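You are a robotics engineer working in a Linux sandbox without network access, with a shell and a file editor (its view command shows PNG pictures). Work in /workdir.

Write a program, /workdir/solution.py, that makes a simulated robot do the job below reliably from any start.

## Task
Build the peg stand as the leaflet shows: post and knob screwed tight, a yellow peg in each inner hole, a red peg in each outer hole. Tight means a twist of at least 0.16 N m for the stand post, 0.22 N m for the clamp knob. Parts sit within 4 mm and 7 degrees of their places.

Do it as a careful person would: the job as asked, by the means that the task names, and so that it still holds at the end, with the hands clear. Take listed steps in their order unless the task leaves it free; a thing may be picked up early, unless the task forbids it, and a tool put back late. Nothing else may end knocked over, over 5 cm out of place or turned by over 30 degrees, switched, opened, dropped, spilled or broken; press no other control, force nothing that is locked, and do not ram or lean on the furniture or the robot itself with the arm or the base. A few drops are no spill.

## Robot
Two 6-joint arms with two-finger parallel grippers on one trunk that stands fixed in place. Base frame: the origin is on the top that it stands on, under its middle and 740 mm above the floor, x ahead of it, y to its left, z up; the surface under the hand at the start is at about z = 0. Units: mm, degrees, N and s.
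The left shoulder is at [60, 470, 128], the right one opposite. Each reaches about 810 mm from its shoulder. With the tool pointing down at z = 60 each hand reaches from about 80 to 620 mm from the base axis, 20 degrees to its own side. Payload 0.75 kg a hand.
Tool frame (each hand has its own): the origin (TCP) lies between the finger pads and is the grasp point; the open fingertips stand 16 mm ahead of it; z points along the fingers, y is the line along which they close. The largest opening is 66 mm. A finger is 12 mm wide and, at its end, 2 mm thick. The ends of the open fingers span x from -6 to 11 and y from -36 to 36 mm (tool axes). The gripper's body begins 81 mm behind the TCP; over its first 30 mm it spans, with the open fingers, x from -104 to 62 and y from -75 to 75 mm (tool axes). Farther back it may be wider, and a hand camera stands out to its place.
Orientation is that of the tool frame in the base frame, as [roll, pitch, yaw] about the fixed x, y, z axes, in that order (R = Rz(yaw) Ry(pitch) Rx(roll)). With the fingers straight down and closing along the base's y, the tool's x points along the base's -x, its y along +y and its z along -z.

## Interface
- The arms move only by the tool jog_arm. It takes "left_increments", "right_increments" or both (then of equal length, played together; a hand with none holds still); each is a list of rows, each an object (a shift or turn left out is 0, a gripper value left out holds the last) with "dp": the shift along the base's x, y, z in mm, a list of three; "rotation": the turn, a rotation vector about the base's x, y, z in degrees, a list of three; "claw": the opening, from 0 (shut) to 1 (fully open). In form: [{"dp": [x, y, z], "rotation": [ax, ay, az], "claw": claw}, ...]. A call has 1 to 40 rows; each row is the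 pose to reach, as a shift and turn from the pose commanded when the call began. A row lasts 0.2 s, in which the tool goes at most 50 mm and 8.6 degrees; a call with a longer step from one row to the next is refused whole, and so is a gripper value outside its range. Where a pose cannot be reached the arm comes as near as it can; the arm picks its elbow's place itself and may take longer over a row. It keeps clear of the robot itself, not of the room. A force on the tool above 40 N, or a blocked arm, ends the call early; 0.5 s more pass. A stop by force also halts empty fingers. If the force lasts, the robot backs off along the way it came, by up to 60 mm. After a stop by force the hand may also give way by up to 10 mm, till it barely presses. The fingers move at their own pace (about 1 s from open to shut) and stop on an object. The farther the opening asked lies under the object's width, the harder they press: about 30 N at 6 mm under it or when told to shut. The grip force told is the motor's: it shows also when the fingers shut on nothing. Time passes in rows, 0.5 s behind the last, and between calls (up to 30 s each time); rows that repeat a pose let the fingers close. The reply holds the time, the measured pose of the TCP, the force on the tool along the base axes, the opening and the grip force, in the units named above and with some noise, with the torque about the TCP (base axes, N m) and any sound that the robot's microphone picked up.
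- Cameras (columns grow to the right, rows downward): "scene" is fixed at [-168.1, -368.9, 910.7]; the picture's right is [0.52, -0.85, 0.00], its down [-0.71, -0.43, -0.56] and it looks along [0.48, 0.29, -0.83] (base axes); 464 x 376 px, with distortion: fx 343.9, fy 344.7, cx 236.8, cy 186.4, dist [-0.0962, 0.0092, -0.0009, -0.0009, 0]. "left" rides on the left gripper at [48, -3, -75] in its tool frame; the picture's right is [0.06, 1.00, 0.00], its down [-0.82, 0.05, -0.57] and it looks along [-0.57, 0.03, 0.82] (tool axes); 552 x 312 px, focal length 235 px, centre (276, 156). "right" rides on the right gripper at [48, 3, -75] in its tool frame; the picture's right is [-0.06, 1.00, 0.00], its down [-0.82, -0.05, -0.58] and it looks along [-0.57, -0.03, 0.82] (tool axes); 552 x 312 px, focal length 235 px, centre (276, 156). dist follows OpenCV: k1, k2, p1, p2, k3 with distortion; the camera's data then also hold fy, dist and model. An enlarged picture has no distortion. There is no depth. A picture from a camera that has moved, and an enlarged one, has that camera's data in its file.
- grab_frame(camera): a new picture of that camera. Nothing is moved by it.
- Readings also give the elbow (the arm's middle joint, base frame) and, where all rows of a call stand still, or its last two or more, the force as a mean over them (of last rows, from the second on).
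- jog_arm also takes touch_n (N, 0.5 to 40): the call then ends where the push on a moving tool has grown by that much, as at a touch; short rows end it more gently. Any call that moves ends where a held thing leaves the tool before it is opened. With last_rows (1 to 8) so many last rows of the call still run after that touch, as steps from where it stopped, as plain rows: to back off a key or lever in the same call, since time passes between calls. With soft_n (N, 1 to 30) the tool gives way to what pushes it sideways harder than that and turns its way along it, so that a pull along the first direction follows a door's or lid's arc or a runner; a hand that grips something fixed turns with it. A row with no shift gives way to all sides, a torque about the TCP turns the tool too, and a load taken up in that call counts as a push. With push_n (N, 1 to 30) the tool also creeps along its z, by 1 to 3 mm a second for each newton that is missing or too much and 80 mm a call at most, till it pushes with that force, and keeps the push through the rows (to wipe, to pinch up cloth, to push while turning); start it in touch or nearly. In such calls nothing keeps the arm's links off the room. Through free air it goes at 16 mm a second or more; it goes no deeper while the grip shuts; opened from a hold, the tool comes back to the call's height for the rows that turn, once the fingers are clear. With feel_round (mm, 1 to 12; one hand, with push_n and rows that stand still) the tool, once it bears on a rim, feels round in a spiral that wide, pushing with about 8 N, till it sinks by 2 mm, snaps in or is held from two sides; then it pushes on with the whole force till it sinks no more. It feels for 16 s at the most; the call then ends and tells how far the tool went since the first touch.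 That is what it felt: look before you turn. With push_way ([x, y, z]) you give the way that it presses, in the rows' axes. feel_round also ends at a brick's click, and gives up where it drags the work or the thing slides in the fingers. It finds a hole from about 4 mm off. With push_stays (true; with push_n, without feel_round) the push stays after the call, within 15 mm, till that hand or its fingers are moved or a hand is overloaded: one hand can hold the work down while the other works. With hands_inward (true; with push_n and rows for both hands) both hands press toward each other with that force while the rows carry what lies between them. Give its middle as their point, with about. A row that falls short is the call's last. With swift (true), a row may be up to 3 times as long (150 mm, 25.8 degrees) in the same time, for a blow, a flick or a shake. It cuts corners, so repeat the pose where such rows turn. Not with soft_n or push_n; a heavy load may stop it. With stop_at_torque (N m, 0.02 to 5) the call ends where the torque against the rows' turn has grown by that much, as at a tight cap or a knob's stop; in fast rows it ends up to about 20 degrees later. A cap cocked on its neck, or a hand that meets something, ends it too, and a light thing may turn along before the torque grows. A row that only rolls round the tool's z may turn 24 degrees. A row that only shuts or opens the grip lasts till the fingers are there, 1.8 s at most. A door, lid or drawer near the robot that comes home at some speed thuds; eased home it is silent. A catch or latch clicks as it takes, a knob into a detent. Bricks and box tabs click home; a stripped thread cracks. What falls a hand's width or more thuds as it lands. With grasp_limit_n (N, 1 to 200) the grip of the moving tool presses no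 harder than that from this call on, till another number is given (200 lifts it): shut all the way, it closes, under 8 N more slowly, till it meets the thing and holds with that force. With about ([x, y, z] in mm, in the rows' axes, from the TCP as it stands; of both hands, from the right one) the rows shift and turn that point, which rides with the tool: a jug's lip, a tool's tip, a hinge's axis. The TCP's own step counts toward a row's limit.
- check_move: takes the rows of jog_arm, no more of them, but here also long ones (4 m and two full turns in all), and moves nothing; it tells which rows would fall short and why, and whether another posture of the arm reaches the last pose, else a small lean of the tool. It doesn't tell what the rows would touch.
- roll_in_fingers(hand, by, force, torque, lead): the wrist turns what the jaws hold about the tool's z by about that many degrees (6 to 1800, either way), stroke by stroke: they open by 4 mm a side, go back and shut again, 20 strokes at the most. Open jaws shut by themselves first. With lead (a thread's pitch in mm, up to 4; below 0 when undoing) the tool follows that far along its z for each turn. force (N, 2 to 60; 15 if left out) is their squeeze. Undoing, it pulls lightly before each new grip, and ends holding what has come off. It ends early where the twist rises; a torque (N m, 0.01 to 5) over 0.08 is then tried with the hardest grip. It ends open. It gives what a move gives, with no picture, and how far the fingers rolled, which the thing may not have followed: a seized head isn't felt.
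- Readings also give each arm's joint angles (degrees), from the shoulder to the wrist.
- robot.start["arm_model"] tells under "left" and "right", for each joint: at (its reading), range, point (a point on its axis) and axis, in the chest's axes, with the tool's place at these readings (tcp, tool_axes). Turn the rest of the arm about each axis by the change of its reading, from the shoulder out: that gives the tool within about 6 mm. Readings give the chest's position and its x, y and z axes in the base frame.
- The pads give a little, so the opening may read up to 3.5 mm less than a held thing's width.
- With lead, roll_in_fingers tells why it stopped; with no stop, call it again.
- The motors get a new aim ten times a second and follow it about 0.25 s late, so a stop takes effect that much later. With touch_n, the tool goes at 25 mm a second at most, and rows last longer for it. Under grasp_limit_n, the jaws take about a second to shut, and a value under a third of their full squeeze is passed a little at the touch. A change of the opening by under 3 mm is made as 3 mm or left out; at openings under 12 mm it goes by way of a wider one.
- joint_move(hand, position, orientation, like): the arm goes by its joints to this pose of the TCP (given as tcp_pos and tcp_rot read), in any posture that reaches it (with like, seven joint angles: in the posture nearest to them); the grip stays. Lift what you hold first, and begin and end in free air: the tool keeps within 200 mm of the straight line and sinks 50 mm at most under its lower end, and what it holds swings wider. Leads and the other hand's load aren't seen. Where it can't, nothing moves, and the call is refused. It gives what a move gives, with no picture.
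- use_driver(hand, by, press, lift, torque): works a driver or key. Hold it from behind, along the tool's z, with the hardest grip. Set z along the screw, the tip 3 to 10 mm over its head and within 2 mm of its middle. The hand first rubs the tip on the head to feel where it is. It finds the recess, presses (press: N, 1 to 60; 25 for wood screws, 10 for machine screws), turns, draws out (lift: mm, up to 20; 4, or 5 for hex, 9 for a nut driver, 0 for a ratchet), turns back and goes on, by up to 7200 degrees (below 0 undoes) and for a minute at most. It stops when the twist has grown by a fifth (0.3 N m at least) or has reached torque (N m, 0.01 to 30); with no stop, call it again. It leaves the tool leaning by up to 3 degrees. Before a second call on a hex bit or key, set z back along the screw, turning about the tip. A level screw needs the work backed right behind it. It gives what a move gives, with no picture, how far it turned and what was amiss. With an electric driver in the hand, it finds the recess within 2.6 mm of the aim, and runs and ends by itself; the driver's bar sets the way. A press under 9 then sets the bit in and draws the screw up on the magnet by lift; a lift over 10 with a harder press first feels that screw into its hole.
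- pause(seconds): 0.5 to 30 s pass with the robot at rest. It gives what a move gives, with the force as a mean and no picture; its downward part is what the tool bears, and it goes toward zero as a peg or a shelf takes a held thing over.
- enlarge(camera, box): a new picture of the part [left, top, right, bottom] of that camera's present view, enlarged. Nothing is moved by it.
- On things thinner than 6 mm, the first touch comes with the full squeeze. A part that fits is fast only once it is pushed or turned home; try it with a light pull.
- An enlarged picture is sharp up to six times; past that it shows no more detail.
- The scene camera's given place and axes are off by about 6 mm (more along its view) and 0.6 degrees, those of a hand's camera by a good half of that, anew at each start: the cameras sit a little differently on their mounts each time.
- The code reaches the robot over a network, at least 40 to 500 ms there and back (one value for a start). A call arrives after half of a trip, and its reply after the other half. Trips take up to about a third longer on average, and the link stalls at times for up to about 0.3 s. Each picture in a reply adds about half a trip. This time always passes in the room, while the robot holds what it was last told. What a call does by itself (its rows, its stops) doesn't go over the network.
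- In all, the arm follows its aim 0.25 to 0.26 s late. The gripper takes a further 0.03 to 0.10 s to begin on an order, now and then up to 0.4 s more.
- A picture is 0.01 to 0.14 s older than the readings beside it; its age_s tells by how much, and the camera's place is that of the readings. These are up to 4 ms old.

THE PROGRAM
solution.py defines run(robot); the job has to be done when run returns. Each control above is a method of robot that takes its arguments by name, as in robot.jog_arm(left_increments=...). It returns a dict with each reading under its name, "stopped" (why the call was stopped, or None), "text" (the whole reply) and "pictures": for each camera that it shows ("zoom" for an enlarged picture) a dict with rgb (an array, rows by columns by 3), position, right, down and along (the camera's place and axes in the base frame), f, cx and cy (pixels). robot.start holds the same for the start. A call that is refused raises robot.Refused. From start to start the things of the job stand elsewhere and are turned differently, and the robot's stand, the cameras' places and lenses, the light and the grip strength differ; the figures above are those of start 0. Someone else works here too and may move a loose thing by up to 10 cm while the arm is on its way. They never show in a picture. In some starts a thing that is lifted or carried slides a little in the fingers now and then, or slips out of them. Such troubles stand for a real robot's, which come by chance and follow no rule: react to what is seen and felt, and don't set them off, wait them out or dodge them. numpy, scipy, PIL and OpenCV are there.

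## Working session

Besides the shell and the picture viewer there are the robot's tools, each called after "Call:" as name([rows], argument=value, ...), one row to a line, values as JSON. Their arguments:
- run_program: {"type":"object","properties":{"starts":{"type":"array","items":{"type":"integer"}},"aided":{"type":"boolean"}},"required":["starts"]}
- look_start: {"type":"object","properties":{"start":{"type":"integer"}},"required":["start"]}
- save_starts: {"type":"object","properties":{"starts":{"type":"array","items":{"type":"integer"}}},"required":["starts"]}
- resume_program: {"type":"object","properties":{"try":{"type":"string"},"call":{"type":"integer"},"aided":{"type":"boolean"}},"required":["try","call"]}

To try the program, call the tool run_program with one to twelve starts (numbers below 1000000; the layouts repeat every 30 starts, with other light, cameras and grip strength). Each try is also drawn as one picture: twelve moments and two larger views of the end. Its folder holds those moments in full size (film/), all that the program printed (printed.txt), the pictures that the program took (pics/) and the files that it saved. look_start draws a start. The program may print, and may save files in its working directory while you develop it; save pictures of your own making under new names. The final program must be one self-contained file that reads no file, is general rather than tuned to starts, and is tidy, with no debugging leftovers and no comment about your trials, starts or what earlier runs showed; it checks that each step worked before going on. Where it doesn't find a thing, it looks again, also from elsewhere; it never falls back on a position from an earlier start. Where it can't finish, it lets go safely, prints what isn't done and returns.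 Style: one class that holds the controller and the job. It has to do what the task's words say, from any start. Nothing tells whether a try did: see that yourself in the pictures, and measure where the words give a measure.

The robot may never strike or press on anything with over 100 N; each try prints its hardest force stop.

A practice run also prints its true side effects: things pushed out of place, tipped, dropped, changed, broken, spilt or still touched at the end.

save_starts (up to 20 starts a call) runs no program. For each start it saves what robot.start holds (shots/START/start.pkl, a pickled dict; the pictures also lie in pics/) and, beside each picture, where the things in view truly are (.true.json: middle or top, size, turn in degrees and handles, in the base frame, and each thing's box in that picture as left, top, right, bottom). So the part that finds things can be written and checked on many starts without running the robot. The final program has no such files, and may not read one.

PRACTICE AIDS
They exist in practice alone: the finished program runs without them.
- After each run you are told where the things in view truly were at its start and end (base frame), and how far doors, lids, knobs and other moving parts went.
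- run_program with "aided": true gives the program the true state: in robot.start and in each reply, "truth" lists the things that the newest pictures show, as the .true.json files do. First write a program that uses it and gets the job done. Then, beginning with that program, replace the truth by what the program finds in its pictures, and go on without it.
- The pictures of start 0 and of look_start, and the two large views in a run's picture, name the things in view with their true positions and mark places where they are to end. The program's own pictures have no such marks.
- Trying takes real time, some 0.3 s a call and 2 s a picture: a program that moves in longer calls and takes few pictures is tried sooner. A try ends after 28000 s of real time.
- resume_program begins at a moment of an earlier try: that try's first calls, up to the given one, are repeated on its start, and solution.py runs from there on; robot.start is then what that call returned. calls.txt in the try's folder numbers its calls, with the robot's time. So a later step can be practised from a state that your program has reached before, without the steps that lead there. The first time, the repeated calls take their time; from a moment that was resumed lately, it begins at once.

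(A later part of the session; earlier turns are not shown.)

```bash
cd /workdir && cat src/k_stand.py
```

```text
    # ------------------------------------------------------------ the foot and the screws

    def approach(self, name, hands, tools, opening, extra):
        """Brings a hand before the best of the tool's poses (in the frame of a part of the stand), each with an extra cost.

        Gives the hand and that pose."""
        tools, hold = self.at(name) @ tools, Record(T=pose(), opening=opening)
        stances = [self.stances(hand, None, tools, [hold], 25.0, extra(hand, tools)).best(0) for hand in hands]
        stance = min(filter(None, stances), key=lambda stance: stance.cost, default=None)
        if not stance:
            raise Trouble(f"no hand can get at the {name}")
        tool = inverse(self.at(name)) @ stance.frame
        self.park(other_hand(stance.hand))
        self.set_jaws(stance.hand, 66)
        self.travel(stance.hand, stance.backed)
        self.see_again(stance.hand, name, 4)
        self.set_jaws(stance.hand, opening)
        return stance.hand, tool

    def press(self, hand, way, force=20):
        self.glide(hand, shifted(self.at(hand), -way * Z), pace=2.5, push=-force * Z)

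    def lift_off(self, hand):
        self.glide(hand, shifted(self.at(hand), 20 * Z), pace=6)
        self.glide(hand, self.at(hand) @ pose(-35 * Z))

    def hold_foot(self, hand):
        """Presses the foot down on the mat with shut fingers."""
        axes = pointing(*np.mgrid[0:360:15, 25:56:10].reshape(2, -1) * DEG)
        toward = bearing(carry(inverse(self.at("foot")), SHOULDER[hand]))
        tools = np.concatenate([pose(tip - axes @ FINGERTIP, axes) for tip in hinge(Z, toward + np.array([-30, 0, 30]) * DEG) @ [55, 0, 21]])
        tool = self.approach("foot", [hand], tools, 3, lambda _, tools: 3 * tools[:, 2, 2] ** 2)[1]
        self.glide(hand, shifted(self.at("foot") @ tool, 2 * Z), pace=8)
        self.press(hand, 10)

    def press_home(self, name):
        """Presses a peg that stands proud into its hole with shut fingers, harder at each try."""
        socket = self.seated[name]
        socket.presses += 1
        axes = pointing(*np.mgrid[0:360:15, 10:56:15].reshape(2, -1) * DEG)
        tools = pose((PEG_HEAD[-1][1] + 5) * Z - axes @ (FINGERTIP + 5 * X), axes)
        hand, tool = self.approach(name, HANDS, tools, 3, lambda _, tools: 2 - 2 * tools[:, 2, 2] ** 2)
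        for height, pace in ((4, 8), (-5, 3)):
            self.glide(hand, shifted(self.at(name) @ tool, height * Z), pace)
        self.press(hand, socket.proud + 1, 5 * socket.presses)
        self.lift_off(hand)
        self.review(hand, name)

    def review(self, hand, name):
        self.watch(hand, carry(self.at(name), SEATS[PARTS[name]].pivot))
        self.check_seat(hand, name)

    def see_again(self, hand, name, moved):
        """Sees a part of the stand, which may have moved."""
        self.steady(moved)
        view = self.picture(hand, carry(self.at(name), self.parts[name].model.corners), 15)
        if self.match(view, "foot", shifted(self.parts["foot"].T, ring(2 * moved, 0, 5)))[name] < FITS:
            self.lose("foot")

    def overlook_stand(self, turns=()):
        """How well the stand's parts fit a picture from the fixed camera; the hub may have made one of the turns."""
        self.steady(3)
        names = ["foot", *self.seated]
        view = self.picture("scene", np.vstack([carry(self.at(name), self.parts[name].model.corners) for name in names]), 30)
        fits = self.match(view, "hub", [self.parts["hub"].T @ spin(Z, angle) for angle in turns if "hub" in names])
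        return {name: fits[name] for name in names if name in fits}

    def seek_stand(self):
        """Seeks the foot with all that stands on it: with the fixed camera, then with the hands out of its way, then from above."""
        foot, self.side = self.parts["foot"], None
        for attempt in range(3):
            views = []
            for hand in HANDS * (attempt > 0):
                with contextlib.suppress(Trouble):
                    self.park(hand)
                    self.floor = STAND_HEIGHT * bool(self.seated)
                    views += [self.look_down(hand, spot) for spot in SPOTS[hand] * (attempt > 1)]
                    self.park(hand)
                self.floor = 0.0
            x, y = self.lost["foot"]
            views += self.overlook((x - 170, x + 170, y - 170, y + 170), (-230, 200, -330, 330))
            for view in views:
                colour_maps(view)
            others = [(part.model, self.at(name, "mat")) for name, part in self.parts.items() if name not in self.family("foot")]
            found = find_part(views, "foot", others, 0.45)
            if found:
                put(self.world, "foot", "mat", found.T @ spin(Z, bearing(foot.T[:3, 0]) - bearing(found.T[:3, 0])), spread(3, (1, 1, 0)))
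                if np.mean([*self.overlook_stand(np.arange(8, 360, 8) * DEG).values()] or 0) > FITS:
                    del self.lost["foot"]
                    return
        raise Trouble("cannot find the foot")

    def in_the_way(self, sites):
        """For each loose part, whether the foot would meet it on its way to each of the sites (in the mat's frame)."""
        here, meets = self.at("foot", "mat")[:3, 3], {}
        for name in self.parts.keys() - self.family("foot"):
            points = carry(self.at(name, "mat"), self.parts[name].model.skin[::4])
            distances = distance_to_way(points, here, sites[:, None]).min(1)
            meets[name] = distances < min(FOOT_RADIUS + 8, distance_to_way(points, here, here).min() - 1)
        return meets

    def site(self, hand, distance):
        """The place on the mat to which the foot should go to be within a distance of a shoulder."""
        here = self.at("foot", "mat")[:3, 3]
        sites = np.array([(x, y, MAT_TOP) for x in range(-120, -39, 8) for y in range(-76, 109, 4)])
        own, other = (np.linalg.norm((carry(self.mat, sites) - SHOULDER[h])[:, :2], axis=1) for h in (hand, other_hand(hand)))
        cost = ((own - distance).clip(0) / 10) ** 2 + other / 200 + np.linalg.norm(sites - here, axis=1) / 300
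        return sites[np.argmin(cost + ((-85 - sites[:, 0]).clip(0) / 30) ** 2 + 0.6 * sum(self.in_the_way(sites).values()))]

    def stands_near(self, hand, distance):
        here, goal = self.at("foot", "mat")[:3, 3], self.site(hand, distance)
        near = norm((self.at("foot")[:3, 3] - SHOULDER[hand])[:2]) < distance + 10 and here[0] > -130
        return near or norm((goal - here)[:2]) < 10

    def slide_stand(self, side, distance):
        """Clears the way, and draws the foot, by its stud or by the post, to within a distance of a shoulder."""
        site = self.site(side, distance)
        for name, meets in sorted(self.in_the_way(site[None]).items()):
            if meets[0]:
                stance = self.any_pick(name)
                self.pick(name, stance)
                return self.put_aside(stance.hand)
        way = (carry(self.mat, site) - self.at("foot")[:3, 3]) * [1, 1, 0]
        width, height, tilts = (22, 62, (52, 58, 64, 70)) if "post" in self.seated else (7.2, 37, (0, 15, 30))
        tools = np.concatenate([ROUND @ pose(height * Z, pointing(0, tilt * DEG, roll)) @ pose(-8 * Z)
                                for tilt in tilts for roll in (0, math.pi)])

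        def at_the_end(hand, tools):
            wrists = (shifted(tools, way) @ pose(-(BACK + HAND_LENGTH + 20) * Z))[:, :3, 3]
            cramped = ((55 - clearance(TRUNK.planes, wrists)).clip(0) / 15) ** 2
            return awkwardness(reach(self.arms[hand], shifted(tools, way))).min(-1) + cramped + 0.5 * (tools[:, :3, 0] @ unit(way)) ** 2

        hand, tool = self.approach("foot", HANDS, tools, width + 22, at_the_end)
        self.glide(hand, self.at("foot") @ tool @ pose(-20 * Z), pace=8)
        self.see_again(hand, "foot", 1)
        self.glide(hand, self.at("foot") @ tool, pace=4)
        self.settle(hand, self.at("foot") @ tool, 1.6, 2)
        self.grip(hand, "foot", width)
        end, pull = shifted(self.at(hand), way + 2 * Z), 3 * unit(way)
        for _ in range(4):
            self.glide(hand, end, pace=7, push=pull + 4 * Z)
            short = (end - self.at(hand))[:3, 3] * [1, 1, 0]
            pull = pull * (pull @ short > 0) + 0.2 * short
            if norm(short) < 6:
                break
        self.glide(hand, self.at(hand))
        put(self.world, "foot", "mat", self.at(hand, "mat") @ inverse(tool), spread(3, (1, 1, 0)))
        self.set_jaws(hand, 66)
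        self.glide(hand, self.at(hand) @ pose(-BACK * Z), pace=9)
        hand_over(self.world, "foot", None)
        self.see_mat(8)
        hand_over(self.world, "foot", "mat")
        self.see_again(hand, "foot", 4)

    def put_aside(self, hand):
        stance = next(self.setdowns(hand), None)
        if stance is None:
            raise Trouble(f"no room to put the {self.arms[hand].held} down")
        self.put_down(stance)

    def twist(self, hand):
        """The torque (N m) that the tool exerts about its own axis, less the last joint's friction."""
        return abs(self.arms[hand].torque @ self.arms[hand].told[:3, 2]) - ROLL_FRICTION

    def over_head(self, hand, name, above):
        """The tool's pose, rolled as it is, along a screw's axis and so far above its head."""
        R = self.at(hand)[:3, :3]
        return pose(carry(self.at(name), (SCREWS[name].height + above) * Z), shortest_turn(R[:, 2], -self.at("foot")[:3, 2]) @ R)

    def take_head(self, hand, name, roll, force):
        """Opens the fingers, rolls the wrist back, and takes a screw's head by its middle."""
        self.set_jaws(hand, SCREWS[name].width + 16)
        self.roll(hand, roll - self.arms[hand].q[5], 22 * DEG)
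        loosen(self.world, name, spread(0.5, (0.3, 0.3, 0)))
        if self.look(hand, name)[name] < FITS:
            self.see_again(hand, name, 5)
        self.settle(hand, self.over_head(hand, name, 0), 1.1, 3)
        self.grip(hand, name, SCREWS[name].width, force)

    def stroke(self, hand, name):
        """Turns a screw with a light grip once as far as the wrist goes, and tells whether it has come to bear."""
        arm = self.arms[hand]
        self.take_head(hand, name, -STROKE / 2, 12)
        start = arm.q[5]
        stopped = self.roll(hand, STROKE / 2 - start, 12 * DEG, push=-3 * Z, stop_at_torque=0.12)["stopped"]
        self.parts[name].T = self.parts[name].T @ pose((start - arm.q[5]) / (2 * math.pi) * SCREWS[name].pitch * Z)
        return bool(stopped)

    def tighten(self, hand, name):
        """Turns a screw on with a hard grip, a little at a time, and tells whether it has taken ample twist."""
        spec, twists = SCREWS[name], [0.0]
        self.press(other_hand(hand), 5)
        self.take_head(hand, name, 0, 200)
        while max(twists) < 1.5 * spec.twist and len(twists) < 12 and self.arms[hand].opening > spec.width - 5:
            self.roll(hand, 6 * DEG, 2 * DEG, push=-3 * Z)
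            twists.append(self.twist(hand))
        return max(twists) > (1.5 if len(twists) < 12 else 1.2) * spec.twist

    def screw(self, name):
        """Screws a part down from above, stroke by stroke, while the other hand holds the foot."""
        hand, helper, wide = "left", "right", SCREWS[name].width + 16
        self.hold_foot(helper)
        try:
            self.set_jaws(hand, wide)
            self.steady()
            centre = carry(self.at(name), (SCREWS[name].height + 50) * Z)
            leaning = pose(centre, pointing(bearing(centre - SHOULDER[hand]), np.arange(0, 25, 8) * DEG))
            start = next((q for q in reach(self.arms[hand], leaning)[:, 0] if awkwardness(q) < 2), None)
            if start is None:
                raise Trouble(f"the {name} is out of reach")
            self.travel(hand, np.r_[start[:5], -STROKE / 2])
            self.look(hand, name)
            self.glide(hand, self.over_head(hand, name, 20))
            if any(self.stroke(hand, name) and self.tighten(hand, name) for _ in range(SCREWS[name].strokes)):
                self.tight.add(name)
        finally:
            self.set_jaws(hand, wide)
            self.glide(hand, shifted(self.at(hand), 25 * Z), pace=6)
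            self.lift_off(helper)
        self.park(hand)
        self.review(helper, name)
        if name not in self.tight:
            del self.seated[name]
            raise Trouble(f"the {name} does not get tight")

    # ------------------------------------------------------------ the job

    def inspect(self):
        """Takes the hands clear, and sees that the stand is whole and each peg still hangs in its hole."""
        for hand in HANDS:
            self.park(hand)
        fits = self.overlook_stand()
        if np.mean([*fits.values()] or 0) < FITS:
            self.lose("foot")
        for name in [name for name in self.seated if PARTS[name] in PEGS and fits.get(name, 0) < FITS + 0.1]:
            hand = min(HANDS, key=lambda h: abs(norm(self.at(name)[:3, 3] - SHOULDER[h]) - 520))
            self.park(other_hand(hand))
            self.review(hand, name)
        self.inspected = True

    def next_step(self):
        """The first thing that is still to be done, in the leaflet's order, as a function; or None."""
        if "foot" in self.lost:
            return self.seek_stand
        for name in PARTS:
            if name not in self.parts:
                return functools.partial(self.seek, name, self.lost.get(name, (0, 0)))
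        for name, socket in self.seated.items():
            if socket.proud and socket.presses < 4:
                return functools.partial(self.press_home, name)
        holding = next((hand for hand in HANDS if self.arms[hand].held), None)
        for kind in SEATS:
            loose = any(PARTS[name] == kind and name not in self.seated for name in PARTS)
            if not loose and (kind not in SCREWS or kind in self.tight):
                continue
            if holding:
                fitting = PARTS[self.arms[holding].held] == kind
                return functools.partial(self.fit_part, kind) if fitting else functools.partial(self.put_aside, holding)
            side = SIDES[SEATS[kind].on == "arm"]
            if side != self.side and not self.stands_near(*side):
                return functools.partial(self.slide_stand, *side)
            self.side = side
            return functools.partial(self.fit_part if loose else self.screw, kind)
        return None if self.inspected else self.inspect

    def recover(self):
        """Takes the hands out of close quarters after a step has failed, and sees whether the mat or the stand has moved."""
        for hand, arm in self.arms.items():
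            if arm.held:
                self.set_jaws(hand, 0)
                if arm.opening < 6:
                    self.forget(arm.held)
            if self.room(hand, arm.q, self.obstacles(hand), load=self.load(hand)) < 12:
                with contextlib.suppress(Trouble):
                    self.glide(hand, shifted(self.at(hand), 30 * Z) if arm.held else self.at(hand) @ pose(-40 * Z), pace=8)
        self.see_mat(3)
        if "foot" in self.parts and np.mean([*self.overlook_stand().values()] or 1) < 0.8 * FITS:
            self.lost["foot"] = self.at("foot", "mat")[:2, 3]

    def work(self):
        """Does step after step, and gives up only after many of them have failed."""
        failures, step = 0, self.survey
        while step and failures < MOST_FAILURES:
            try:
                step()
            except (Trouble, self.robot.Refused) as trouble:
                print(f"Trying again: {trouble}.")
                failures += 1
                self.recover()
            step = self.next_step()
        for hand in HANDS:
            with contextlib.suppress(Trouble, self.robot.Refused):
                if self.arms[hand].held:
                    self.put_aside(hand)
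                self.park(hand)
        undone = [f"{name} not in its place" for name in PARTS if name != "foot" and name not in self.seated]
        undone += [f"{name} not pressed home" for name, socket in self.seated.items() if socket.proud]
        undone += [f"{name} not tight" for name in SCREWS if name not in self.tight]
        undone += ["the finished stand not seen"] * (not self.inspected)
        print("Not done: " + ", ".join(undone) if undone else "The peg stand is built.")


def run(robot):
    PegStand(robot).work()
```

```bash
cd /workdir && cat src/g_job.py
```

```text
# ---------------------------------------------------------------- the controller and the job

Trouble = RuntimeError  # raised where a step did not work
PARTS = {**{kind: kind for kind in ("foot", "post", "hub", "knob")},
         **{f"{kind} {i}": kind for kind in ("yellow", "red", "arm") for i in (1, 2, 3, 4)}}
SPOTS = {"left": [(-100, 70), (90, 60), (80, 280), (-130, 270)], "right": [(-70, -260), (110, -210), (110, -40), (-110, -60)]}
SEARCH = [(x, y) for x in (-290, -130, 60) for y in (-520, -330, -160, 0, 160, 330, 520) if x > -200 or 100 < abs(y) < 300]
SHELF = np.array([(x, y, 0.0) for x in range(-285, 286, 30) for y in range(-525, 346, 30)])
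MEETING_POINTS = [(330, -90, 230), (450, 0, 200), (330, 0, 430), (300, 90, 230)]
CANOPY, STAND_HEIGHT, HOVER, LEAST_ROOM, FITS, STROKE = 255.0, 295.0, 22.0, 7.0, 0.55, 300 * DEG
HUB_TURN, MOST_FAILURES = 0 * DEG, 25
SIDES = [("left", 438), ("right", 480)]  # how near to which shoulder the stand should be: for screwing, for the pegs


class PegStand:
    def __init__(self, robot):
        self.robot = robot
        self.world = Record(nodes={}, cov=np.zeros((0, 0)))
        self.parts, self.seated, self.tight, self.lost, self.arms = {}, {}, set(), {}, {}
        self.mat, self.floor, self.side, self.inspected = None, 0.0, None, False
        self.random = np.random.default_rng(0)
        for hand in HANDS:
            self.arms[hand] = self.world.nodes[hand] = Record(
                hand=hand, at=reserve(self.world, ARM_ERRORS), errors=np.zeros(len(ARM_ERRORS)), model=None,
                q=np.zeros(6), lag=np.zeros(6), touching=False, held=None, oriented=False)
            put(self.world, hand + " fingers", hand, np.eye(4), spread((1.0, 0.2, 0.5), 0.05))
        self.read(robot.start)
        self.lenses = {camera: make_view(picture) for camera, picture in robot.start["pictures"].items()}
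        put(self.world, "scene camera", None, self.lenses["scene"].told, spread((6, 6, 14), 0.6))
        for hand, arm in self.arms.items():
            arm.mount = inverse(arm.told) @ self.lenses[hand].told
            put(self.world, hand + " camera", hand, arm.mount, spread((2.5, 2.5, 5.0), 0.35))

    # ------------------------------------------------------------ readings and motion

    def read(self, reply):
        for hand, arm in self.arms.items():
            arm.told = pose(reply[hand + "_tcp_pos"],
                            Rotation.from_euler("xyz", reply[hand + "_tcp_rot"], degrees=True).as_matrix())
            q = sharpen(hand, np.delete(reply[hand + "_joint angles"], 2) * DEG * MIRROR[hand], arm.told)
            moved, arm.q = q - arm.q, q
            arm.lag, arm.drag = arm.lag - moved, friction(hand, q)
            if not arm.touching:
                arm.lag = np.where(np.abs(moved) > 0.3 * DEG, np.sign(moved) * arm.drag, arm.lag.clip(-arm.drag, arm.drag))
            arm.effects, arm.residue = joint_effects(hand, q), inverse(chain(hand, q)[0]) @ arm.told
            arm.opening = reply[hand + "_gripper_width"]
            arm.force, arm.torque = np.array(reply[hand + "_force"]), np.array(reply[hand + "_wrist_torque"])
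            arm.model = gripper(round(arm.opening * 2) / 2)
            fade(self.world, arm, np.maximum(np.abs(moved) - 0.05 * DEG, 0) @ [1, 1, 1, 1, 1, 0.02])
        return reply

    def at(self, name, within=None):
        return where(self.world, name, within)

    def lead(self, hand, path, push=None, **options):
        """Leads the joints through postures, one in each row, with their friction and sag allowed for.

        With push, a force, the tool is expected to touch something and ends pressing on it with that force."""
        arm = self.arms[hand]
        path, start, rows = [arm.q, *path], joint_command(hand, arm.q, arm.lag), []
        pressing = np.zeros(6) if push is None else strain(hand, path[-1], push)
        stored = arm.lag - arm.lag.clip(-arm.drag, arm.drag)
        for i in range(1, len(path)):
            ahead = path[min(i + 2, len(path) - 1)] - path[max(0, min(i - 1, len(path) - 5))]
            share = min(1.0, i / min(4, len(path) - 1))
            lag = friction(hand, path[i]) * np.clip(ahead / (0.06 * DEG), -1, 1) + stored + share * (pressing - stored)
            T = joint_command(hand, path[i], lag)
            rows.append({"dp": (T[:3, 3] - start[:3, 3]).tolist(),
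                         "rotation": (turn_vector(T @ inverse(start)) / DEG).tolist()})
        reply = self.robot.jog_arm(**{hand + "_increments": rows}, **options)
        arm.lag, arm.touching = lag + path[-1] - arm.q, push is not None
        if self.read(reply)["stopped"]:
            for arm in self.arms.values():
                arm.lag, arm.touching = GIVE * gravity_moments(*chain(arm.hand, arm.q)), True
        return reply

    def roll(self, hand, angle, step, **options):
        """Turns the last joint alone."""
        start = self.arms[hand].q
        path = np.linspace(start, start + np.eye(6)[5] * angle, 2 + int(abs(angle) / step))
        return self.lead(hand, list(path[1:]), swift=bool(step > 6 * DEG), **options)

    def follow(self, hand, poses, **options):
        """Leads the tool through true poses, one in each row."""
        path = [self.arms[hand].q]
        for T in poses:
            q, miss = edge_toward(self.arms[hand], T, path[-1])
            if miss > 6:
                raise Trouble(f"the {hand} hand cannot follow its path")
            path.append(q)
        return self.lead(hand, path[1:], **options)

    def glide(self, hand, goal, pace=20.0, **options):
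        """Moves the tool along a straight line, by at most pace (mm) in a row."""
        start = self.at(hand)
        distance, angle = gap_between(start, goal)
        count = int(np.clip(1 + max(distance / pace, angle / (5 * DEG)), 3, 40))
        return self.follow(hand, [between(start, goal, (i + 1) / count) for i in range(count)], **options)

    def settle(self, hand, goal, within=1.0, tries=4):
        """Corrects the tool's pose until it is within a distance of the goal."""
        for _ in range(tries):
            distance, angle = gap_between(self.at(hand), goal)
            if distance < within and angle < 0.5 * within * DEG:
                break
            if self.glide(hand, goal)["stopped"]:
                break

    def set_jaws(self, hand, opening, force=200):
        rows = [{"claw": float(np.clip(opening / 66, 0, 1))}]
        return self.read(self.robot.jog_arm(**{hand + "_increments": rows}, grasp_limit_n=force))

    def hop(self, hand, goal):
        """Lets the robot itself take the joints to a posture, which it can do through a straight wrist."""
        T = joint_command(hand, goal, friction(hand, goal) * np.sign(goal - self.arms[hand].q))
        self.arms[hand].touching = False
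        return self.read(self.robot.joint_move(
            hand=hand, position=T[:3, 3].tolist(), like=np.insert(goal * MIRROR[hand] / DEG, 2, 0).tolist(),
            orientation=Rotation.from_matrix(T[:3, :3]).as_euler("xyz", degrees=True).tolist()))

    def swing(self, hand, goal):
        """Moves the joints straight to a posture, and tells whether they got there."""
        start = self.arms[hand].q
        if min(start[4] * np.sign(goal[4]), abs(goal[4])) > 10 * DEG:
            tools = chain(hand, np.linspace(start, goal, 11))[0]
            steps = np.array([gap_between(a, b) for a, b in zip(tools, tools[1:])]) / [36, 6 * DEG]
            count = 3 + int(10 * steps.max())
            shares = np.cumsum(np.minimum(np.minimum(np.arange(count) + 1, count - np.arange(count)), 3))
            path = start + np.outer(shares / shares[-1], goal - start)
            moves = (self.lead(hand, list(rows)) for rows in np.array_split(path, 1 + count // 26))
        else:
            line = np.linspace(start, goal, 101)
            bent = np.r_[np.flatnonzero(np.abs(line[:, 4]) > STRAIGHT_WRIST), 100]
            stops = {bent[np.abs(bent - i).argmin()] for i in np.linspace(0, 100, 2 + int(sweep(goal - start) / 300))[1:]}
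            moves = (self.hop(hand, line[i]) for i in sorted(stops))
        with contextlib.suppress(self.robot.Refused):
            for reply in moves:
                if reply["stopped"]:
                    raise Trouble(f"the {hand} arm was stopped on its way")
        return gap_between(self.arms[hand].told, chain(hand, goal)[0])[0] < 22

    # ------------------------------------------------------------ keeping clear

    def obstacles(self, hand, ignore=()):
        """Points on all that this hand and its load must not touch, but for some parts, the trunk or the other hand."""
        other, points = self.arms[other_hand(hand)], [carry(self.mat, FURNITURE)] + [TRUNK.skin] * ("trunk" not in ignore)
        if other.hand not in ignore:
            points += [carry(link_poses(other.hand, other.q)[1], FOREARM_BODY.skin),
                       carry(self.at(other.hand), gripper_skin(2 * round(other.opening / 2)))]
        points += [carry(self.at(name), part.model.skin) for name, part in self.parts.items()
                   if name not in ignore and part.parent != hand]
        return cloud(np.vstack(points))

    def load(self, hand):
        """The held part's model and its pose in the tool's frame, or None."""
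        held = self.arms[hand].held
        return held and (self.parts[held].model, self.at(held, hand))

    def gap(self, model, T, obstacles, limit):
        """The clearance, up to a limit, of a body from the table, the mat and the obstacles."""
        corners = carry(inverse(self.mat) @ T, model.corners)
        return gap_to(model.planes, T, obstacles, min(limit, (corners[:, 2] - ground(corners).clip(self.floor)).min()))

    def room(self, hand, q, obstacles, opening=None, load=None, nimble=0.0):
        """The least clearance, up to what travel needs, of a hand, its forearm and its load in a posture.

        The fingers' ends may come nearer to things by nimble."""
        arm = self.arms[hand]
        T, forearm = true_tool(arm, arm.errors, q)[0], link_poses(hand, q)[1]
        model = gripper(2 * round((arm.opening if opening is None else opening) / 2))
        ends = np.abs(carry(inverse(self.mat), [forearm[:3, 3], carry(T, -105 * Z), T[:3, 3]]))
        ends[0, 0] = 0
        least = min(TRAVEL_ROOM, (TABLE_SIZE - ends[:, :2] - [[ELBOW_RADIUS], [110], [40]]).min())
        least = self.gap(model.ends, T, obstacles, least - nimble) + nimble
        least = self.gap(FOREARM_BODY, forearm, obstacles, self.gap(model.bulk, T, obstacles, least))
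        return self.gap(load[0], T @ load[1], obstacles, least) if load else least

    def route(self, hand, goal, wanted, attempts):
        """Postures that lead to the goal posture with the wanted clearance, or None.

        Ways are grown from both ends until they meet; near the ends there may be as little room as at them."""
        arm, load, checks = self.arms[hand], self.load(hand), {}
        for obstacles in (self.obstacles(hand, ("trunk",)), self.obstacles(hand)):
            checks[tuple(self.room(hand, q, obstacles, load=load) for q in (arm.q, goal))] = obstacles

        def free(q):
            away = wanted * sweep(q - [arm.q, goal]) / 350
            return all(self.room(hand, q, obstacles, load=load) >= min(wanted, *(away + [min(room - 1, 0.7 * room) for room in rooms]))
                       for rooms, obstacles in checks.items())

        def clear(a, b):
            line = np.linspace(a, b, 2 + int(sweep(b - a) / (8 + wanted / 2)))[1:]
            return all(map(free, line[np.argsort((np.arange(len(line)) * 0.382 + 0.5) % 1)]))

        def step_aside(q, length):
            T = true_tool(arm, arm.errors, q)[0]
            ways = [Z, unit((SHOULDER[hand] - T[:3, 3]) * [1, 1, 0]), -T[:3, 2], unit(self.random.normal(size=3))]
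            moved = nearest(arm, shifted(T, length * unit(self.random.random(4) ** 2 @ ways)), q)
            if moved is None or sweep(moved - q) > 4 * length or self.random.random() < 0.3:
                moved = q + length * unit(self.random.normal([0, -0.7, 0, 0, 0, 0])) / LEVERS
            return np.clip(moved, *(JOINT_RANGE + [2 * DEG, -2 * DEG]).T)

        if clear(arm.q, goal):
            return [goal]
        trees = [[[arm.q]], [[goal]]]
        for attempt in range(attempts):
            side = attempt % 2
            own = trees[side][int(len(trees[side]) * self.random.random() ** 0.7) if attempt > 12 else 0]
            q = step_aside(own[-1], self.random.uniform(30, 170))
            if abs(q[4]) < STRAIGHT_WRIST or q[2] < min(35 * DEG, own[-1][2]) or not clear(own[-1], q):
                continue
            trees[side].append(own + [q])
            for branch in sorted(trees[1 - side], key=lambda branch: sweep(branch[-1] - q))[:2]:
                if clear(branch[-1], q):
                    way, stops = (own + [q] + branch[::-1])[::-1 if side else 1], []
                    while len(way) > 1:
                        way = way[next(i for i in range(len(way) - 1, 0, -1) if i == 1 or clear(way[0], way[i])):]
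                        stops.append(way[0])
                    return stops
        return None

    def travel(self, hand, goal):
        """Takes the arm through free air to a posture."""
        for _ in range(3):
            efforts = ((TRAVEL_ROOM, 400), (14, 600), (LEAST_ROOM + 1, 1500))
            stops = next(filter(None, (self.route(hand, goal, *effort) for effort in efforts)), None)
            if not stops:
                break
            if all(self.swing(hand, stop) for stop in stops):
                return
        raise Trouble(f"no free way for the {hand} hand")

    def park(self, hand):
        """Takes the hand to its own side, out of the other's way."""
        arm, obstacles = self.arms[hand], self.obstacles(hand)
        for x, aside, z in ((220, 30, 300), (190, -30, 340), (170, 30, 390)):
            T = pose(SHOULDER[hand] * [1, 1, 0] + [x, aside * np.sign(SHOULDER[hand][1]), z], pointing(0))
            if gap_between(self.at(hand), T)[0] < 30:
                return
            goal = nearest(arm, T, np.zeros(6))
            if goal is not None and self.room(hand, goal, obstacles, load=self.load(hand)) >= TRAVEL_ROOM:
                return self.travel(hand, goal)

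    # ------------------------------------------------------------ looking

    def picture(self, camera, points=None, margin=12.0):
        """An enlarged picture that shows these points, or else the camera's whole view."""
        lens = self.lenses[camera]
        low, high = np.zeros(2), lens.size
        if points is not None:
            seen = carry(inverse(self.at(camera + " camera")), points)
            pixels, border = project(lens, seen), margin * lens.f / np.maximum(seen[:, 2:], 40)
            low, high = (pixels - border).min(0).clip(0, lens.size), (pixels + border).max(0).clip(0, lens.size)
        size = (lens.size * np.clip(((high - low) / lens.size).max(), 1 / 5, 1)).round()
        corner = ((low + high - size) / 2).clip(0, lens.size - size).round()
        view = make_view(self.robot.enlarge(camera=camera, box=[int(v) for v in (*corner, *(corner + size))])["pictures"]["zoom"])
        view.camera, view.hand, view.robot = camera + " camera", camera if camera in HANDS else None, [(None, TRUNK, pose())]
        for hand, arm in self.arms.items():
            if hand == camera:
                arm.residue = inverse(chain(hand, arm.q)[0]) @ view.told @ inverse(arm.mount)
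                view.robot.append((hand + " fingers", arm.model.fingers, pose()))
            else:
                view.robot.append((hand + " fingers", arm.model.body, pose()))
                view.robot += [(None, *link) for link in zip((UPPER_ARM_BODY, FOREARM_BODY), link_poses(hand, arm.q))]
        return view

    def orient(self, view, reach, degrees):
        """Brings a camera and the mat roughly into line."""
        (C, G_camera), (M, G_mat) = locate(self.world, view.camera), locate(self.world, "mat")
        found = find_mat(view, C, M, reach, np.arange(-degrees, degrees + 0.1) * DEG)
        ways = sight_lines(view, view.size * [[0.3, 0.15], [0.7, 0.15], [0.5, 0.55]]) @ C[:3, :3].T
        points = C[:3, 3] + ways * (MAT_TOP - C[2, 3]) / ways[:, 2:]
        seen, expected = carry(inverse(C), points), carry(inverse(C) @ M @ inverse(found), points)
        rows = np.vstack([pixel_rows(view, p) for p in expected]) @ adjoint(inverse(C)) @ (G_mat - G_camera)
        correct(self.world, rows, (project(view, seen) - project(view, expected)).ravel(), np.repeat(6 * view.f / seen[:, 2], 2))

    def match(self, view, name=None, rivals=()):
        """Updates the estimate from a picture, and gives how well (0 to 1) each part in view fits.

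        Rivals are other poses for one part; one in which it fits clearly better, with all it carries, is taken."""
        view.screens = (view.robot + [("mat", model, pose()) for model in (*RAILS, *RACKS, LEAFLET)]
                        + [(other, part.model, pose()) for other, part in self.parts.items()])

        def mark(T):
            self.parts[name].T = T
            sights = [sighting(view, other, self.parts[other].model) for other in self.family(name)]
            surprise = fit(self.world, sights, least=0.3)[2]
            trust = np.concatenate([np.zeros(10), *(s.edges.trust for s in sights if s.edges is not None)])
            return trust.mean() - surprise / 1000 - max(0, self.sunk(name) - 6) / 50

        if len(rivals):
            poses = [self.parts[name].T, *rivals]
            self.parts[name].T = poses[np.argmax([max(mark(poses[0]) + 0.04, 0.45), *map(mark, rivals)])]
        sights = [sighting(view, other, part.model) for other, part in self.parts.items()]
        sights += [sighting(view, "mat", model) for model in (MAT, *RAILS, *RACKS)]
        if view.hand:
            sights += [sighting(view, view.hand + " fingers", tip) for tip in self.arms[view.hand].model.tips]
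        delta, cov, view.surprise = fit(self.world, sights)
        if view.surprise < 150:
            absorb(self.world, delta, cov)
        self.mat, view.pose = self.at("mat"), self.at(view.camera, "mat")
        view.robot = [(None, model, self.at(owner, "mat") @ place) for owner, model, place in view.robot]
        view.sights = [s for s in sights if s.edges is not None]
        return collections.defaultdict(float, {s.name: s.quality * (view.surprise < 150) for s in view.sights})

    def sunk(self, name):
        """How far a part, as it is thought to lie, reaches into the mat or the table."""
        corners = carry(self.at(name, "mat"), self.parts[name].model.corners)
        return max(0, (ground(1.02 * corners) - corners[:, 2]).max())

    def family(self, name):
        """A part and all that it carries."""
        return [name] + [child for other, part in self.parts.items() if part.parent == name for child in self.family(other)]

    def look(self, hand, name, rivals=()):
        return self.match(self.picture(hand, carry(self.at(name), self.parts[name].model.corners), 15), name, rivals)

    def viewpoint(self, hand, points, distances, wish):
        """A free posture from which the camera sees the points; wish gives a cost for each direction of sight."""
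        arm, obstacles, load, other = self.arms[hand], self.obstacles(hand), self.load(hand), self.arms[other_hand(hand)]
        eyes = np.mean(points, 0) - np.multiply.outer(distances, ATTITUDES @ CLEAR_SIGHT)
        q = reach(arm, pose(eyes - ATTITUDES @ arm.mount[:3, 3], ATTITUDES))
        cost = awkwardness(q) + sweep(np.nan_to_num(q) - arm.q) / 900 + wish(ATTITUDES @ CLEAR_SIGHT)[:, None]
        cost += 0.4 * np.arange(len(distances))[:, None, None]
        likely = cost.min(-1) < cost.min() + 8
        screens = [(other.model.body, self.at(other.hand)), (FOREARM_BODY, link_poses(other.hand, other.q)[1])]
        screens += [(self.parts[name].model, self.at(name)) for name in self.seated]
        for point in points:
            entry = np.array([ray_entry(model.planes, carry(inverse(T), point), carry(inverse(T), eyes[likely]))
                              for model, T in screens])
            cost[likely] += 8 / len(points) * ((entry > 0.08) & (entry < 1)).any(0)[:, None]
        cost[~likely] += 8
        for index in cheapest(cost, 400):
            if self.room(hand, q[index], obstacles, load=load) >= TRAVEL_ROOM:
                return q[index]
        raise Trouble(f"no viewpoint for the {hand} hand")
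```

```bash
cd /workdir && ./lg 038_start82 229 256 220
```

```text
[229 409s] see r f786 chi 4 post:73 hub:87 arm1:89 arm2:86 mat [87]
[229 409s] hub true [298. 109. 251.] tilt 0 yaw -53 err [1.4 -0.5 0.4] dtilt 0.1
[229 409s] post true [298. 109. 157.] tilt 0 yaw -108 err [1.5 0.5 0.2] dtilt 0.6 | tip [-0.6 0.1 0.5] lean [-0. 0.7] sd [0.3 0.7 0.4]
[229 409s] STEP fit_part ('arm',)
[229 409s] PICK arm 4 left cost 2.3 w 27 T [87.5 0. 1.] tilt 0
[230 414s] travel r park [-9.8 -23.4 100. 2.3 105. -8.8] calls 1 miss 7.7 cpu 0.0
[231 416s] jaws l 43.0 -> 42.9 0.0
[234 425s] travel l pick [-34.6 -6.3 127.2 -0.9 64. 147.] calls 3 miss 4.6 cpu 0.1
[235 425s] see l f336 chi 7 foot:66 arm4:88 mat [75, 87, 88]
[235 425s] arm 4 true [251. 316. 10.] tilt 5 yaw -5 err [0.8 -0.6 0.3] dtilt -0.3
[236 427s] glide l [-0.9 0.6 -35.5] err [-0.3 -0.5 1.] [-0.2 0. -0.4] F [-1.7 0.3 13.1] 
[237 427s] see l f284 chi 1 arm4:89 mat [74, 88, 80]
[237 427s] arm 4 true [251. 316. 10.] tilt 5 yaw -5 err [1.4 -0.7 0.6] dtilt -0.7
[238 429s] <jog_arm> stopped in row 5 (left hand): the force on the tool passed its limit at 58 N (the readings are from after the stop); the commanded pose is now the measured one stopped in row 5 (left hand): the force
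[238 429s] glide l [-1.1 1. -21.] err [0.8 -0.7 20.7] [-0.3 -0.1 -0.4] F [1.3 -0.8 2.3] 
[239 431s] jaws l 0 -> 0.0 23.0
[240 432s] jaws l 42.6 -> 41.8 0.0
[240 432s] TROUBLE the arm 4 is not rightly between the fingers ['fit_part', 'pick', 'pick', 'grip']
[241 434s] glide l [3.2 -0.6 39.9] err [2.2 -2.5 3.4] [-0.6 -0.7 -0.] F [-0.1 -0.3 -4.6] 
[242 434s] see s f507 chi 10 foot:78 post:71 hub:81 knob:84 y2:77 y3:70 r1:85 r2:76 r3:79 arm1:84 arm2:79 arm3:80 arm4:81 mat [87, 83, 83, 86, 79]
[243 434s] see s f1068 chi 5 foot:77 post:79 hub:84 arm1:86 arm2:84 arm3:85 arm4:84 mat [86, 84, 86]
[243 434s] STEP fit_part ('arm',)
[243 434s] PICK arm 4 left cost 1.8 w 27 T [88.6 0. 5.1] tilt 10
[244 436s] jaws l 43.0 -> 42.6 0.0
[246 444s] travel l pick [-38.5 -12.8 133.2 4.3 56.5 -41.1] calls 2 miss 3.8 cpu 0.0
[247 444s] see l f435 chi 1 arm4:89 mat [88, 85]
[247 444s] arm 4 true [251. 316. 10.] tilt 5 yaw -5 err [0.8 -0.6 0.9] dtilt -0.5
[248 447s] glide l [1.6 -0. -33.8] err [0.8 -0.8 -0.7] [0.2 0.4 0.] F [-0.7 -1.4 2.7] 
[249 447s] see l f359 chi 0 arm4:89 mat [88, 83]
[249 447s] arm 4 true [251. 316. 10.] tilt 5 yaw -5 err [0.6 -0.6 0.9] dtilt -0.5
[250 448s] <jog_arm> stopped in row 5 (left hand): the force on the tool passed its limit at 52 N (the readings are from after the stop); the commanded pose is now the measured one stopped in row 5 (left hand): the force
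[250 448s] glide l [1.3 0.5 -19.2] err [0.8 -2.2 17.2] [-0.6 -0.5 0.1] F [1.2 1.3 1.4] 
[251 450s] jaws l 0 -> 0.0 25.7
[252 452s] jaws l 42.2 -> 41.4 0.1
[252 452s] TROUBLE the arm 4 is not rightly between the fingers ['fit_part', 'pick', 'pick', 'grip']
[253 453s] glide l [-3.7 0.3 39.8] err [1.9 -2.1 3.7] [-0.7 -0.6 -0.1] F [0.7 0.3 -4.8] 
[254 453s] see s f507 chi 5 foot:75 post:75 hub:81 knob:81 y2:75 y3:71 r1:85 r2:78 r3:77 arm1:84 arm2:79 arm3:78 arm4:84 mat [87, 83, 79, 85, 76]
[255 453s] see s f1068 chi 4 foot:80 post:78 hub:84 arm1:86 arm2:83 arm3:85 arm4:85 mat [87, 84, 86]
[255 453s] STEP fit_part ('arm',)
[255 453s] PICK arm 4 left cost 1.7 w 27 T [88.6 0. 5.1] tilt 10
[256 456s] jaws l 43.0 -> 42.6 0.1
```

```bash
cd /workdir && cat src/i_plan.py src/f_grasp.py
```

```text
    # ------------------------------------------------------------ planning

    def stances(self, hand, name, frames, holds, rise, extra=0.0, least=LEAST_ROOM):
        """How well a hand holds a part that is at any of the frames, with room to rise and to back off.

        Gives a lower bound on the cost of each hold, and a function that gives a hold's best free stance or None."""
        tools = frames @ np.array([hold.T for hold in holds])[:, None]
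        extremes = np.swapaxes(inverse(self.mat) @ tools @ HAND_EXTREMES.T, -1, -2)
        above = (extremes[..., 2] > ground(extremes)).all(-1)
        q = np.full((3, *above.shape, 2, 6), np.nan)
        q[:, above] = reach(self.arms[hand], np.array([tools[above], shifted(tools[above], rise * Z), tools[above] @ pose(-BACK * Z)]))
        cost = awkwardness(q).mean(0) + np.nan_to_num(np.abs(q - q[0]).max((0, -1)) / (40 * DEG)) ** 4 + np.reshape(extra, (-1, 1))
        obstacles = functools.cache(lambda: self.obstacles(hand, (name, other_hand(hand))))

        @functools.cache
        def best(k):
            found = None
            for frame, wrist in cheapest(np.where(cost[k] < TOO_DEAR, cost[k], np.inf), 16 if len(holds) > 1 else 120):
                if found and cost[k, frame, wrist] > found.cost - 0.3:
                    break
                at, risen, backed = q[:, k, frame, wrist]
                room = TRAVEL_ROOM
                for posture in (at, backed, risen):
                    if room > least:
                        room = min(room, self.room(hand, posture, obstacles(), holds[k].opening, nimble=LEAST_ROOM - 1))
                total = cost[k, frame, wrist] + max(0, LEAST_ROOM + 3 - room) / 2
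                if room > least and (not found or total < found.cost):
                    found = Record(cost=total, hand=hand, hold=holds[k], frame=frames[frame], risen=risen, backed=backed)
            return found

        return Record(bound=cost.min((1, 2)), best=best)

    def sockets(self, kind):
        """The free places for a kind of part: the part that carries each, its pose on that part, and how far a
        part in it stands proud."""
        taken = [(socket.on, socket.index) for name, socket in self.seated.items() if PARTS[name] == kind]
        return [Record(on=on, index=i, T=T, proud=0.0, presses=0) for on in ("foot", *self.seated) if PARTS[on] == SEATS[kind].on
                for i, T in enumerate(SEATS[kind].places) if (on, i) not in taken]

    def insertions(self, hand, name, socket, holds, least=LEAST_ROOM):
        kind, extra = PARTS[name], 0.0
        frames = self.at(socket.on) @ socket.T @ pose((SEATS[kind].rest + SEATS[kind].gap) * Z)
        frames = frames @ (ALIKE[kind] if SEATS[kind].keyed else ROUND)
        if kind == "hub":
            extra = (wrap(np.arctan2(frames[:, 1, 0], frames[:, 0, 0]) - HUB_TURN
                          - bearing(SHOULDER["left"] - frames[0, :3, 3]), 90 * DEG) / (15 * DEG)) ** 2
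        return self.stances(hand, name, frames, holds, SEATS[kind].depth - SEATS[kind].gap + HOVER, extra, least)

    def pickups(self, hand, name, holds, least=LEAST_ROOM):
        frame = shifted(self.at(name), min(self.sunk(name), 2.5) * Z)
        return self.stances(hand, name, frame @ ALIKE[PARTS[name]], holds, RISE, least=least)

    def next_pick(self, kind):
        """Shares the loose parts of a kind out among the free places, and plans the hardest of these moves.

        Gives the part, its place, and the stance for picking it up, or None where it needs a change of grip."""
        names, sockets = [name for name in PARTS if PARTS[name] == kind and name not in self.seated], self.sockets(kind)
        names = [name for name in names if self.parts[name].parent != "mat"] or names
        cost, stances = np.full((len(names), len(sockets)), 2 * TOO_DEAR), {}
        own = np.array([hold.cost + hold.lever for hold in grasps(kind)])
        for hand in HANDS:
            insertions = [self.insertions(hand, names[0], socket, grasps(kind)) for socket in sockets]
            for i, name in enumerate(names):
                pickups = self.pickups(hand, name, grasps(kind))
                for j, insertion in enumerate(insertions):
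                    total, stance = cheapest_hold(own, [pickups, insertion], min(GOOD_ENOUGH, cost[i, j]))
                    if stance:
                        cost[i, j], stances[i, j] = total, stance
        i, j = max(zip(*linear_sum_assignment(cost)), key=lambda pair: cost[pair])
        return names[i], sockets[j], stances.get((i, j))

    def any_pick(self, name):
        """A stance for picking a part up that is to change its place or its grip."""
        holds = loose_grasps(PARTS[name])
        own = np.array([hold.cost - hold.lever / 2 + hold.tilt + 1.5 for hold in holds])
        for least in (LEAST_ROOM, 4, 1):
            stance = min((cheapest_hold(own, [self.pickups(hand, name, holds, least)]) for hand in HANDS), key=lambda found: found[0])[1]
            if stance:
                return stance
        if self.parts[name].parent == "mat":
            self.forget(name)
        raise Trouble(f"cannot get hold of the {name}")

    def held(self, hand):
        """The present hold of a hand, as the only one of a list."""
        return [Record(**{**vars(self.arms[hand].hold), "T": self.at(hand, self.arms[hand].held)})]

    def setdowns(self, hand):
        """Stances, the best first, in which a hand can put its part down, clear of other things and of the foot's way."""
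        name = self.arms[hand].held
        model, alike = self.parts[name].model, ALIKE[PARTS[name]]
        stops = [self.at("foot", "mat")[:3, 3], *(self.site(*side) for side in SIDES["knob" in self.tight:])]
        track = np.vstack([np.linspace(a, b, 10) for a, b in zip(stops, stops[1:])])
        points = np.vstack([carry(inverse(self.mat), self.obstacles(hand, (other_hand(hand),)).points),
                            *(ring(r, 0, r // 2, spot) for spot in track for r in (30, 60, 90))])
        frames = (pose(SHELF + np.outer(ground(SHELF) - MAT_TOP, Z))[:, None] @ lying(PARTS[name])).reshape(-1, 4, 4)
        outlines = np.einsum("nij,kj->nki", frames[:, :2, :3], model.skin[::1 + len(model.skin) // 80]) + frames[:, None, :2, 3]
        gaps = cKDTree(points[:, :2]).query(outlines, distance_upper_bound=35)[0].min(1).clip(0, 35)
        beyond = (np.abs(outlines) - MAT_SIZE).max(2)
        free = (gaps > 14) & ((beyond.max(1) < 0) | (beyond.min(1) > 30))
        frames, crowding = self.mat @ frames[free], (35 - gaps[free]) / 10 + 4 * (beyond.min(1) > 0)[free]
        past = distance_to_way(carry(self.mat, stops[1]), SHOULDER[hand], frames[:, :3, 3])
        crowding += 4 * (1 - past / 230).clip(0)
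        cost = awkwardness(reach(self.arms[hand], frames[:, None] @ alike[::2] @ self.held(hand)[0].T)).min((1, 2))
        for (i,) in cheapest(cost + crowding + 2 * self.random.random(len(cost)), 400):
            for drop in (0, 5):
                stance = self.stances(hand, name, shifted(frames[i], drop * Z) @ alike, self.held(hand), RISE,
                                      crowding[i] + drop, LEAST_ROOM - 2).best(0)
                if stance:
                    stance.frame, stance.drop = shifted(stance.frame, -drop * Z), drop
                    yield stance
                    break

    def offers(self, hand):
        """Postures, the best first, in which a hand holds its part out to the other, with the part's pose."""
        arm, obstacles, load = self.arms[hand], self.obstacles(hand, (other_hand(hand),)), self.load(hand)
        tools = np.array([pose(np.tile(point, (len(ATTITUDES), 1)), ATTITUDES) for point in MEETING_POINTS])
        q = reach(arm, tools)
        cost = awkwardness(q) + 2 * self.random.random(q.shape[:-1])
        for index in cheapest(cost, 600):
            if self.room(hand, q[index], obstacles, load=load) >= TRAVEL_ROOM:
                yield Record(cost=awkwardness(q[index]), q=q[index], frame=tools[index[:2]] @ load[1])

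    def change_of_grip(self, giver):
        """Plans how a held part gets into a grasp that can put it in, by way of the mat or of the other hand.

        Gives where the giver takes it and the stance in which it is taken again."""
        name = self.arms[giver].held
        kind, options = PARTS[name], []
        setdowns = list(itertools.islice(self.setdowns(giver), 40))
        for hand in HANDS:
            insertions = [self.insertions(hand, name, socket, grasps(kind)) for socket in self.sockets(kind)]
            worth = []
            for k, hold in enumerate(grasps(kind)):
                fitting = [insertion.best(k).cost for insertion in insertions if insertion.bound[k] < 3 and insertion.best(k)]
                worth.append(hold.cost + (hold.lever + min(fitting) if fitting else 6 + hold.tilt))
            routes = [(setdowns, grasps(kind), np.array(worth), ALIKE[kind], RISE)]
            if hand != giver:
                giving = carry(self.at(giver, name), gripper_skin(self.arms[giver].hold.opening))
                holds = [(Record(**{**vars(grasps(kind)[k]), "T": S @ grasps(kind)[k].T}), worth[k])
                         for k in np.argsort(worth)[:150] for S in ALIKE[kind][::1 + len(ALIKE[kind]) // 8]]
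                holds = list(itertools.islice(((hold, cost) for hold, cost in holds if clearance(
                    gripper(hold.opening).body.planes, carry(inverse(hold.T), giving)).min() > 10), 60))
                routes.append((list(itertools.islice(self.offers(giver), 150)), [hold for hold, _ in holds],
                               np.array([cost + 1 for _, cost in holds]), ALIKE[kind][:1], 0.0))
            for stops, holds, own, alike, rise in routes:
                if stops and holds:
                    frames = (np.array([stop.frame for stop in stops])[:, None] @ alike[::1 + len(alike) // 16]).reshape(-1, 4, 4)
                    each = len(frames) // len(stops)
                    cost, stance = cheapest_hold(own, [self.stances(hand, name, frames, holds, rise, np.repeat([s.cost for s in stops], each))])
                    if stance:
                        options.append((cost, stops[np.abs(frames - stance.frame).sum((1, 2)).argmin() // each], stance))
        if not options:
            raise Trouble(f"no way to change the grip on the {name}")
        return min(options, key=lambda option: option[0])[1:]


# ---------------------------------------------------------------- grasps and seats

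ROUND = spin(Z, np.arange(0, 360, 15) * DEG)
PEGS = ("yellow", "red")
ALIKE = {**dict.fromkeys(SHAPES, ROUND), **dict.fromkeys(PEGS, ROUND[::12]), "hub": ROUND[::6], "arm": ROUND[:1]}  # turns that change nothing
LOOKALIKES = {"arm": spin(X, np.array([math.pi]), -6 * Z),
              **dict.fromkeys(PEGS, np.concatenate([ROUND[2:12:2], pose(np.outer([5, 10, 16, 23, 30, 38, 46], Z))]))}
# Where the pads may close: the point between them, the line along which they close, the width there, a cost for
# putting the part in when it is held there, and the least and greatest angle of the fingers from straight down.
PEG_HOLDS = [((0, 0, z), T[:3, 1], 25, *rest) for T in ROUND[:12] for z, *rest in ((74, 0, 0, 60), (68, 1, 70, 110))]
HOLDS = {"post": [((0, 0, z), Y, 22, abs(z - 105) / 60, 0, 180) for z in (75, 105, 135)],
         "hub": [((0, 0, 13), Y, 58, 0, 0, 180), ((-21, 0, 13), Y, 17, 0.8, -170, 180)],
         "knob": [((0, 0, 19), Y, 31.8, 0, 0, 70), ((0, 0, 14), Y, 31.8, 1, 80, 120), ((0, 0, 2), Y, 48.4, 3, 0, 180)],
         "arm": [((x, 0, -6), *rest, -170, 180) for x, *rest in ((45, Y, 27, 0), (89, Y, 27, 2.5), (43, Z, 11.3, 0.5), (89, Z, 11.3, 2.5))],
         **dict.fromkeys(PEGS, PEG_HOLDS)}
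GOOD_ENOUGH, TOO_DEAR = 5.5, 14.0  # costs of a move: up to which it is made with one grasp, and at all
BACK, RISE = 55.0, 60.0  # how far the hand stands off before it grasps, and how far it lifts


def seat(on, places, depth, play, pivot, rest=0.0, gap=0.0, tip=(0, 0, 0), aim=0.7, keyed=False, snug=0.0):
    """How a part fits on another. Its tip, aimed that closely, sinks by depth, the last of it snugly; it is let go
    from a gap and rests that much above its place until it is screwed down; it has some play about a pivot; and
    unless it is keyed, it may be turned any way about its axis."""
    return Record(on=on, places=places, depth=depth, play=spread(*play), pivot=np.array(pivot, float), rest=rest,
                  gap=gap, tip=np.array(tip, float), aim=aim, keyed=keyed, snug=snug)


SEATS = {"post": seat("foot", [pose(26.3 * Z)], 8.7, (0.3, (0.8, 0.8, 0)), 5 * Z, rest=5.0),
         "hub": seat("post", [pose(200 * Z)], 46.0, ((0.8, 0.8, 0.3), (0.7, 0.7, 4)), 0 * Z, gap=4.0),
         "arm": seat("hub", [Q @ pose([12.15, 0, 34]) for Q in QUARTERS], 18.0, ((0.4, 0.4, 0.8), (1.2, 2.5, 1.2)),
                     (6.5, 0, -20), tip=(6.5, 0, -29.6), keyed=True),
         "knob": seat("post", [pose(234 * Z)], 4.3, (0.7, (2, 2, 0)), 0 * Z, rest=7.7),
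         **{colour: seat("arm", [pose([x, 0, -61.7])], 61.4, (0.5, (1.5, 1.5, 4)), 61 * Z, aim=1.0, keyed=True, snug=14.0)
            for colour, x in zip(PEGS, (63, 115))}}
# What is screwed: the twist it needs (N m), the height of the TCP on it, its width there, its pitch, the most strokes.
SCREWS = {"post": Record(twist=0.16, height=208.0, width=32.0, pitch=1.25, strokes=11),
          "knob": Record(twist=0.22, height=24.5, width=31.8, pitch=1.0, strokes=17)}


@functools.lru_cache(maxsize=None)
def grasps(kind):
    """The tool's poses in a part's frame at which the hand holds it and touches it nowhere else."""
    found, points = [], SHAPES[kind].skin
    for (centre, across, width, lever, least, most), side, depth in itertools.product(HOLDS[kind], (1, -1), (7, 11, 13.5)):
        hand = gripper(width + 3.6)
        for angle in np.arange(least, most + 1, 10) * DEG:
            way = hinge(across, -angle) @ (Y if across[2] else -Z)
            T = pose(centre, np.c_[np.cross(side * across, way), side * across, way]) @ pose([-1.5, 0, -depth])
            inside = carry(inverse(T), points)
            if clearance(hand.ends.planes, inside).min() > 1.3 and clearance(hand.bulk.planes, inside).min() > 5:
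                found.append(Record(T=T, width=width, opening=float(np.clip(width + 16, 36, 66)), lever=lever,
                                    cost=((depth - 7) / 5) ** 2, tilt=abs(angle), askew=np.eye(4)))
    return found


@functools.lru_cache(maxsize=None)
def loose_grasps(kind):
    """The grasps, and more with the hand leaning sideways, so that the part turns as the fingers close."""
    leans = [spin(X, angle * DEG, 7 * Z) for angle in (-14, 14)]
    return grasps(kind) + [Record(**{**vars(hold), "T": hold.T @ S, "askew": S, "cost": hold.cost + 4})
                           for hold in grasps(kind) for S in leans]


@functools.lru_cache(maxsize=None)
def lying(kind):
    """The poses over the mat's middle in which a part can be put down."""
    model, found = SHAPES[kind], []
    for R, level, period in RESTS[kind] + [(LYING, 0, 360)] * (kind == "hub"):
        if level < 50 and not (kind == "arm" and 0.3 < abs(R[2, 1]) < 0.9):
            T = lay_down(model, pose(R=R) @ pose(-model.middle), [])
            found += list(spin(Z, np.arange(0, period, 30) * DEG) @ T)
    return np.array(found)


def cheapest_hold(own, steps, limit=TOO_DEAR):
    """The cost and first stance of the best hold, each with its own cost, for all of the steps (see stances)."""
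    bound, found = own + sum(step.bound for step in steps), None
    for (k,) in cheapest(bound, 200):
        if bound[k] > limit - 0.3:
            break
        if all(step.best(k) for step in steps) and own[k] + sum(step.best(k).cost for step in steps) < limit:
            limit, found = own[k] + sum(step.best(k).cost for step in steps), steps[0].best(k)
    return limit, found
```

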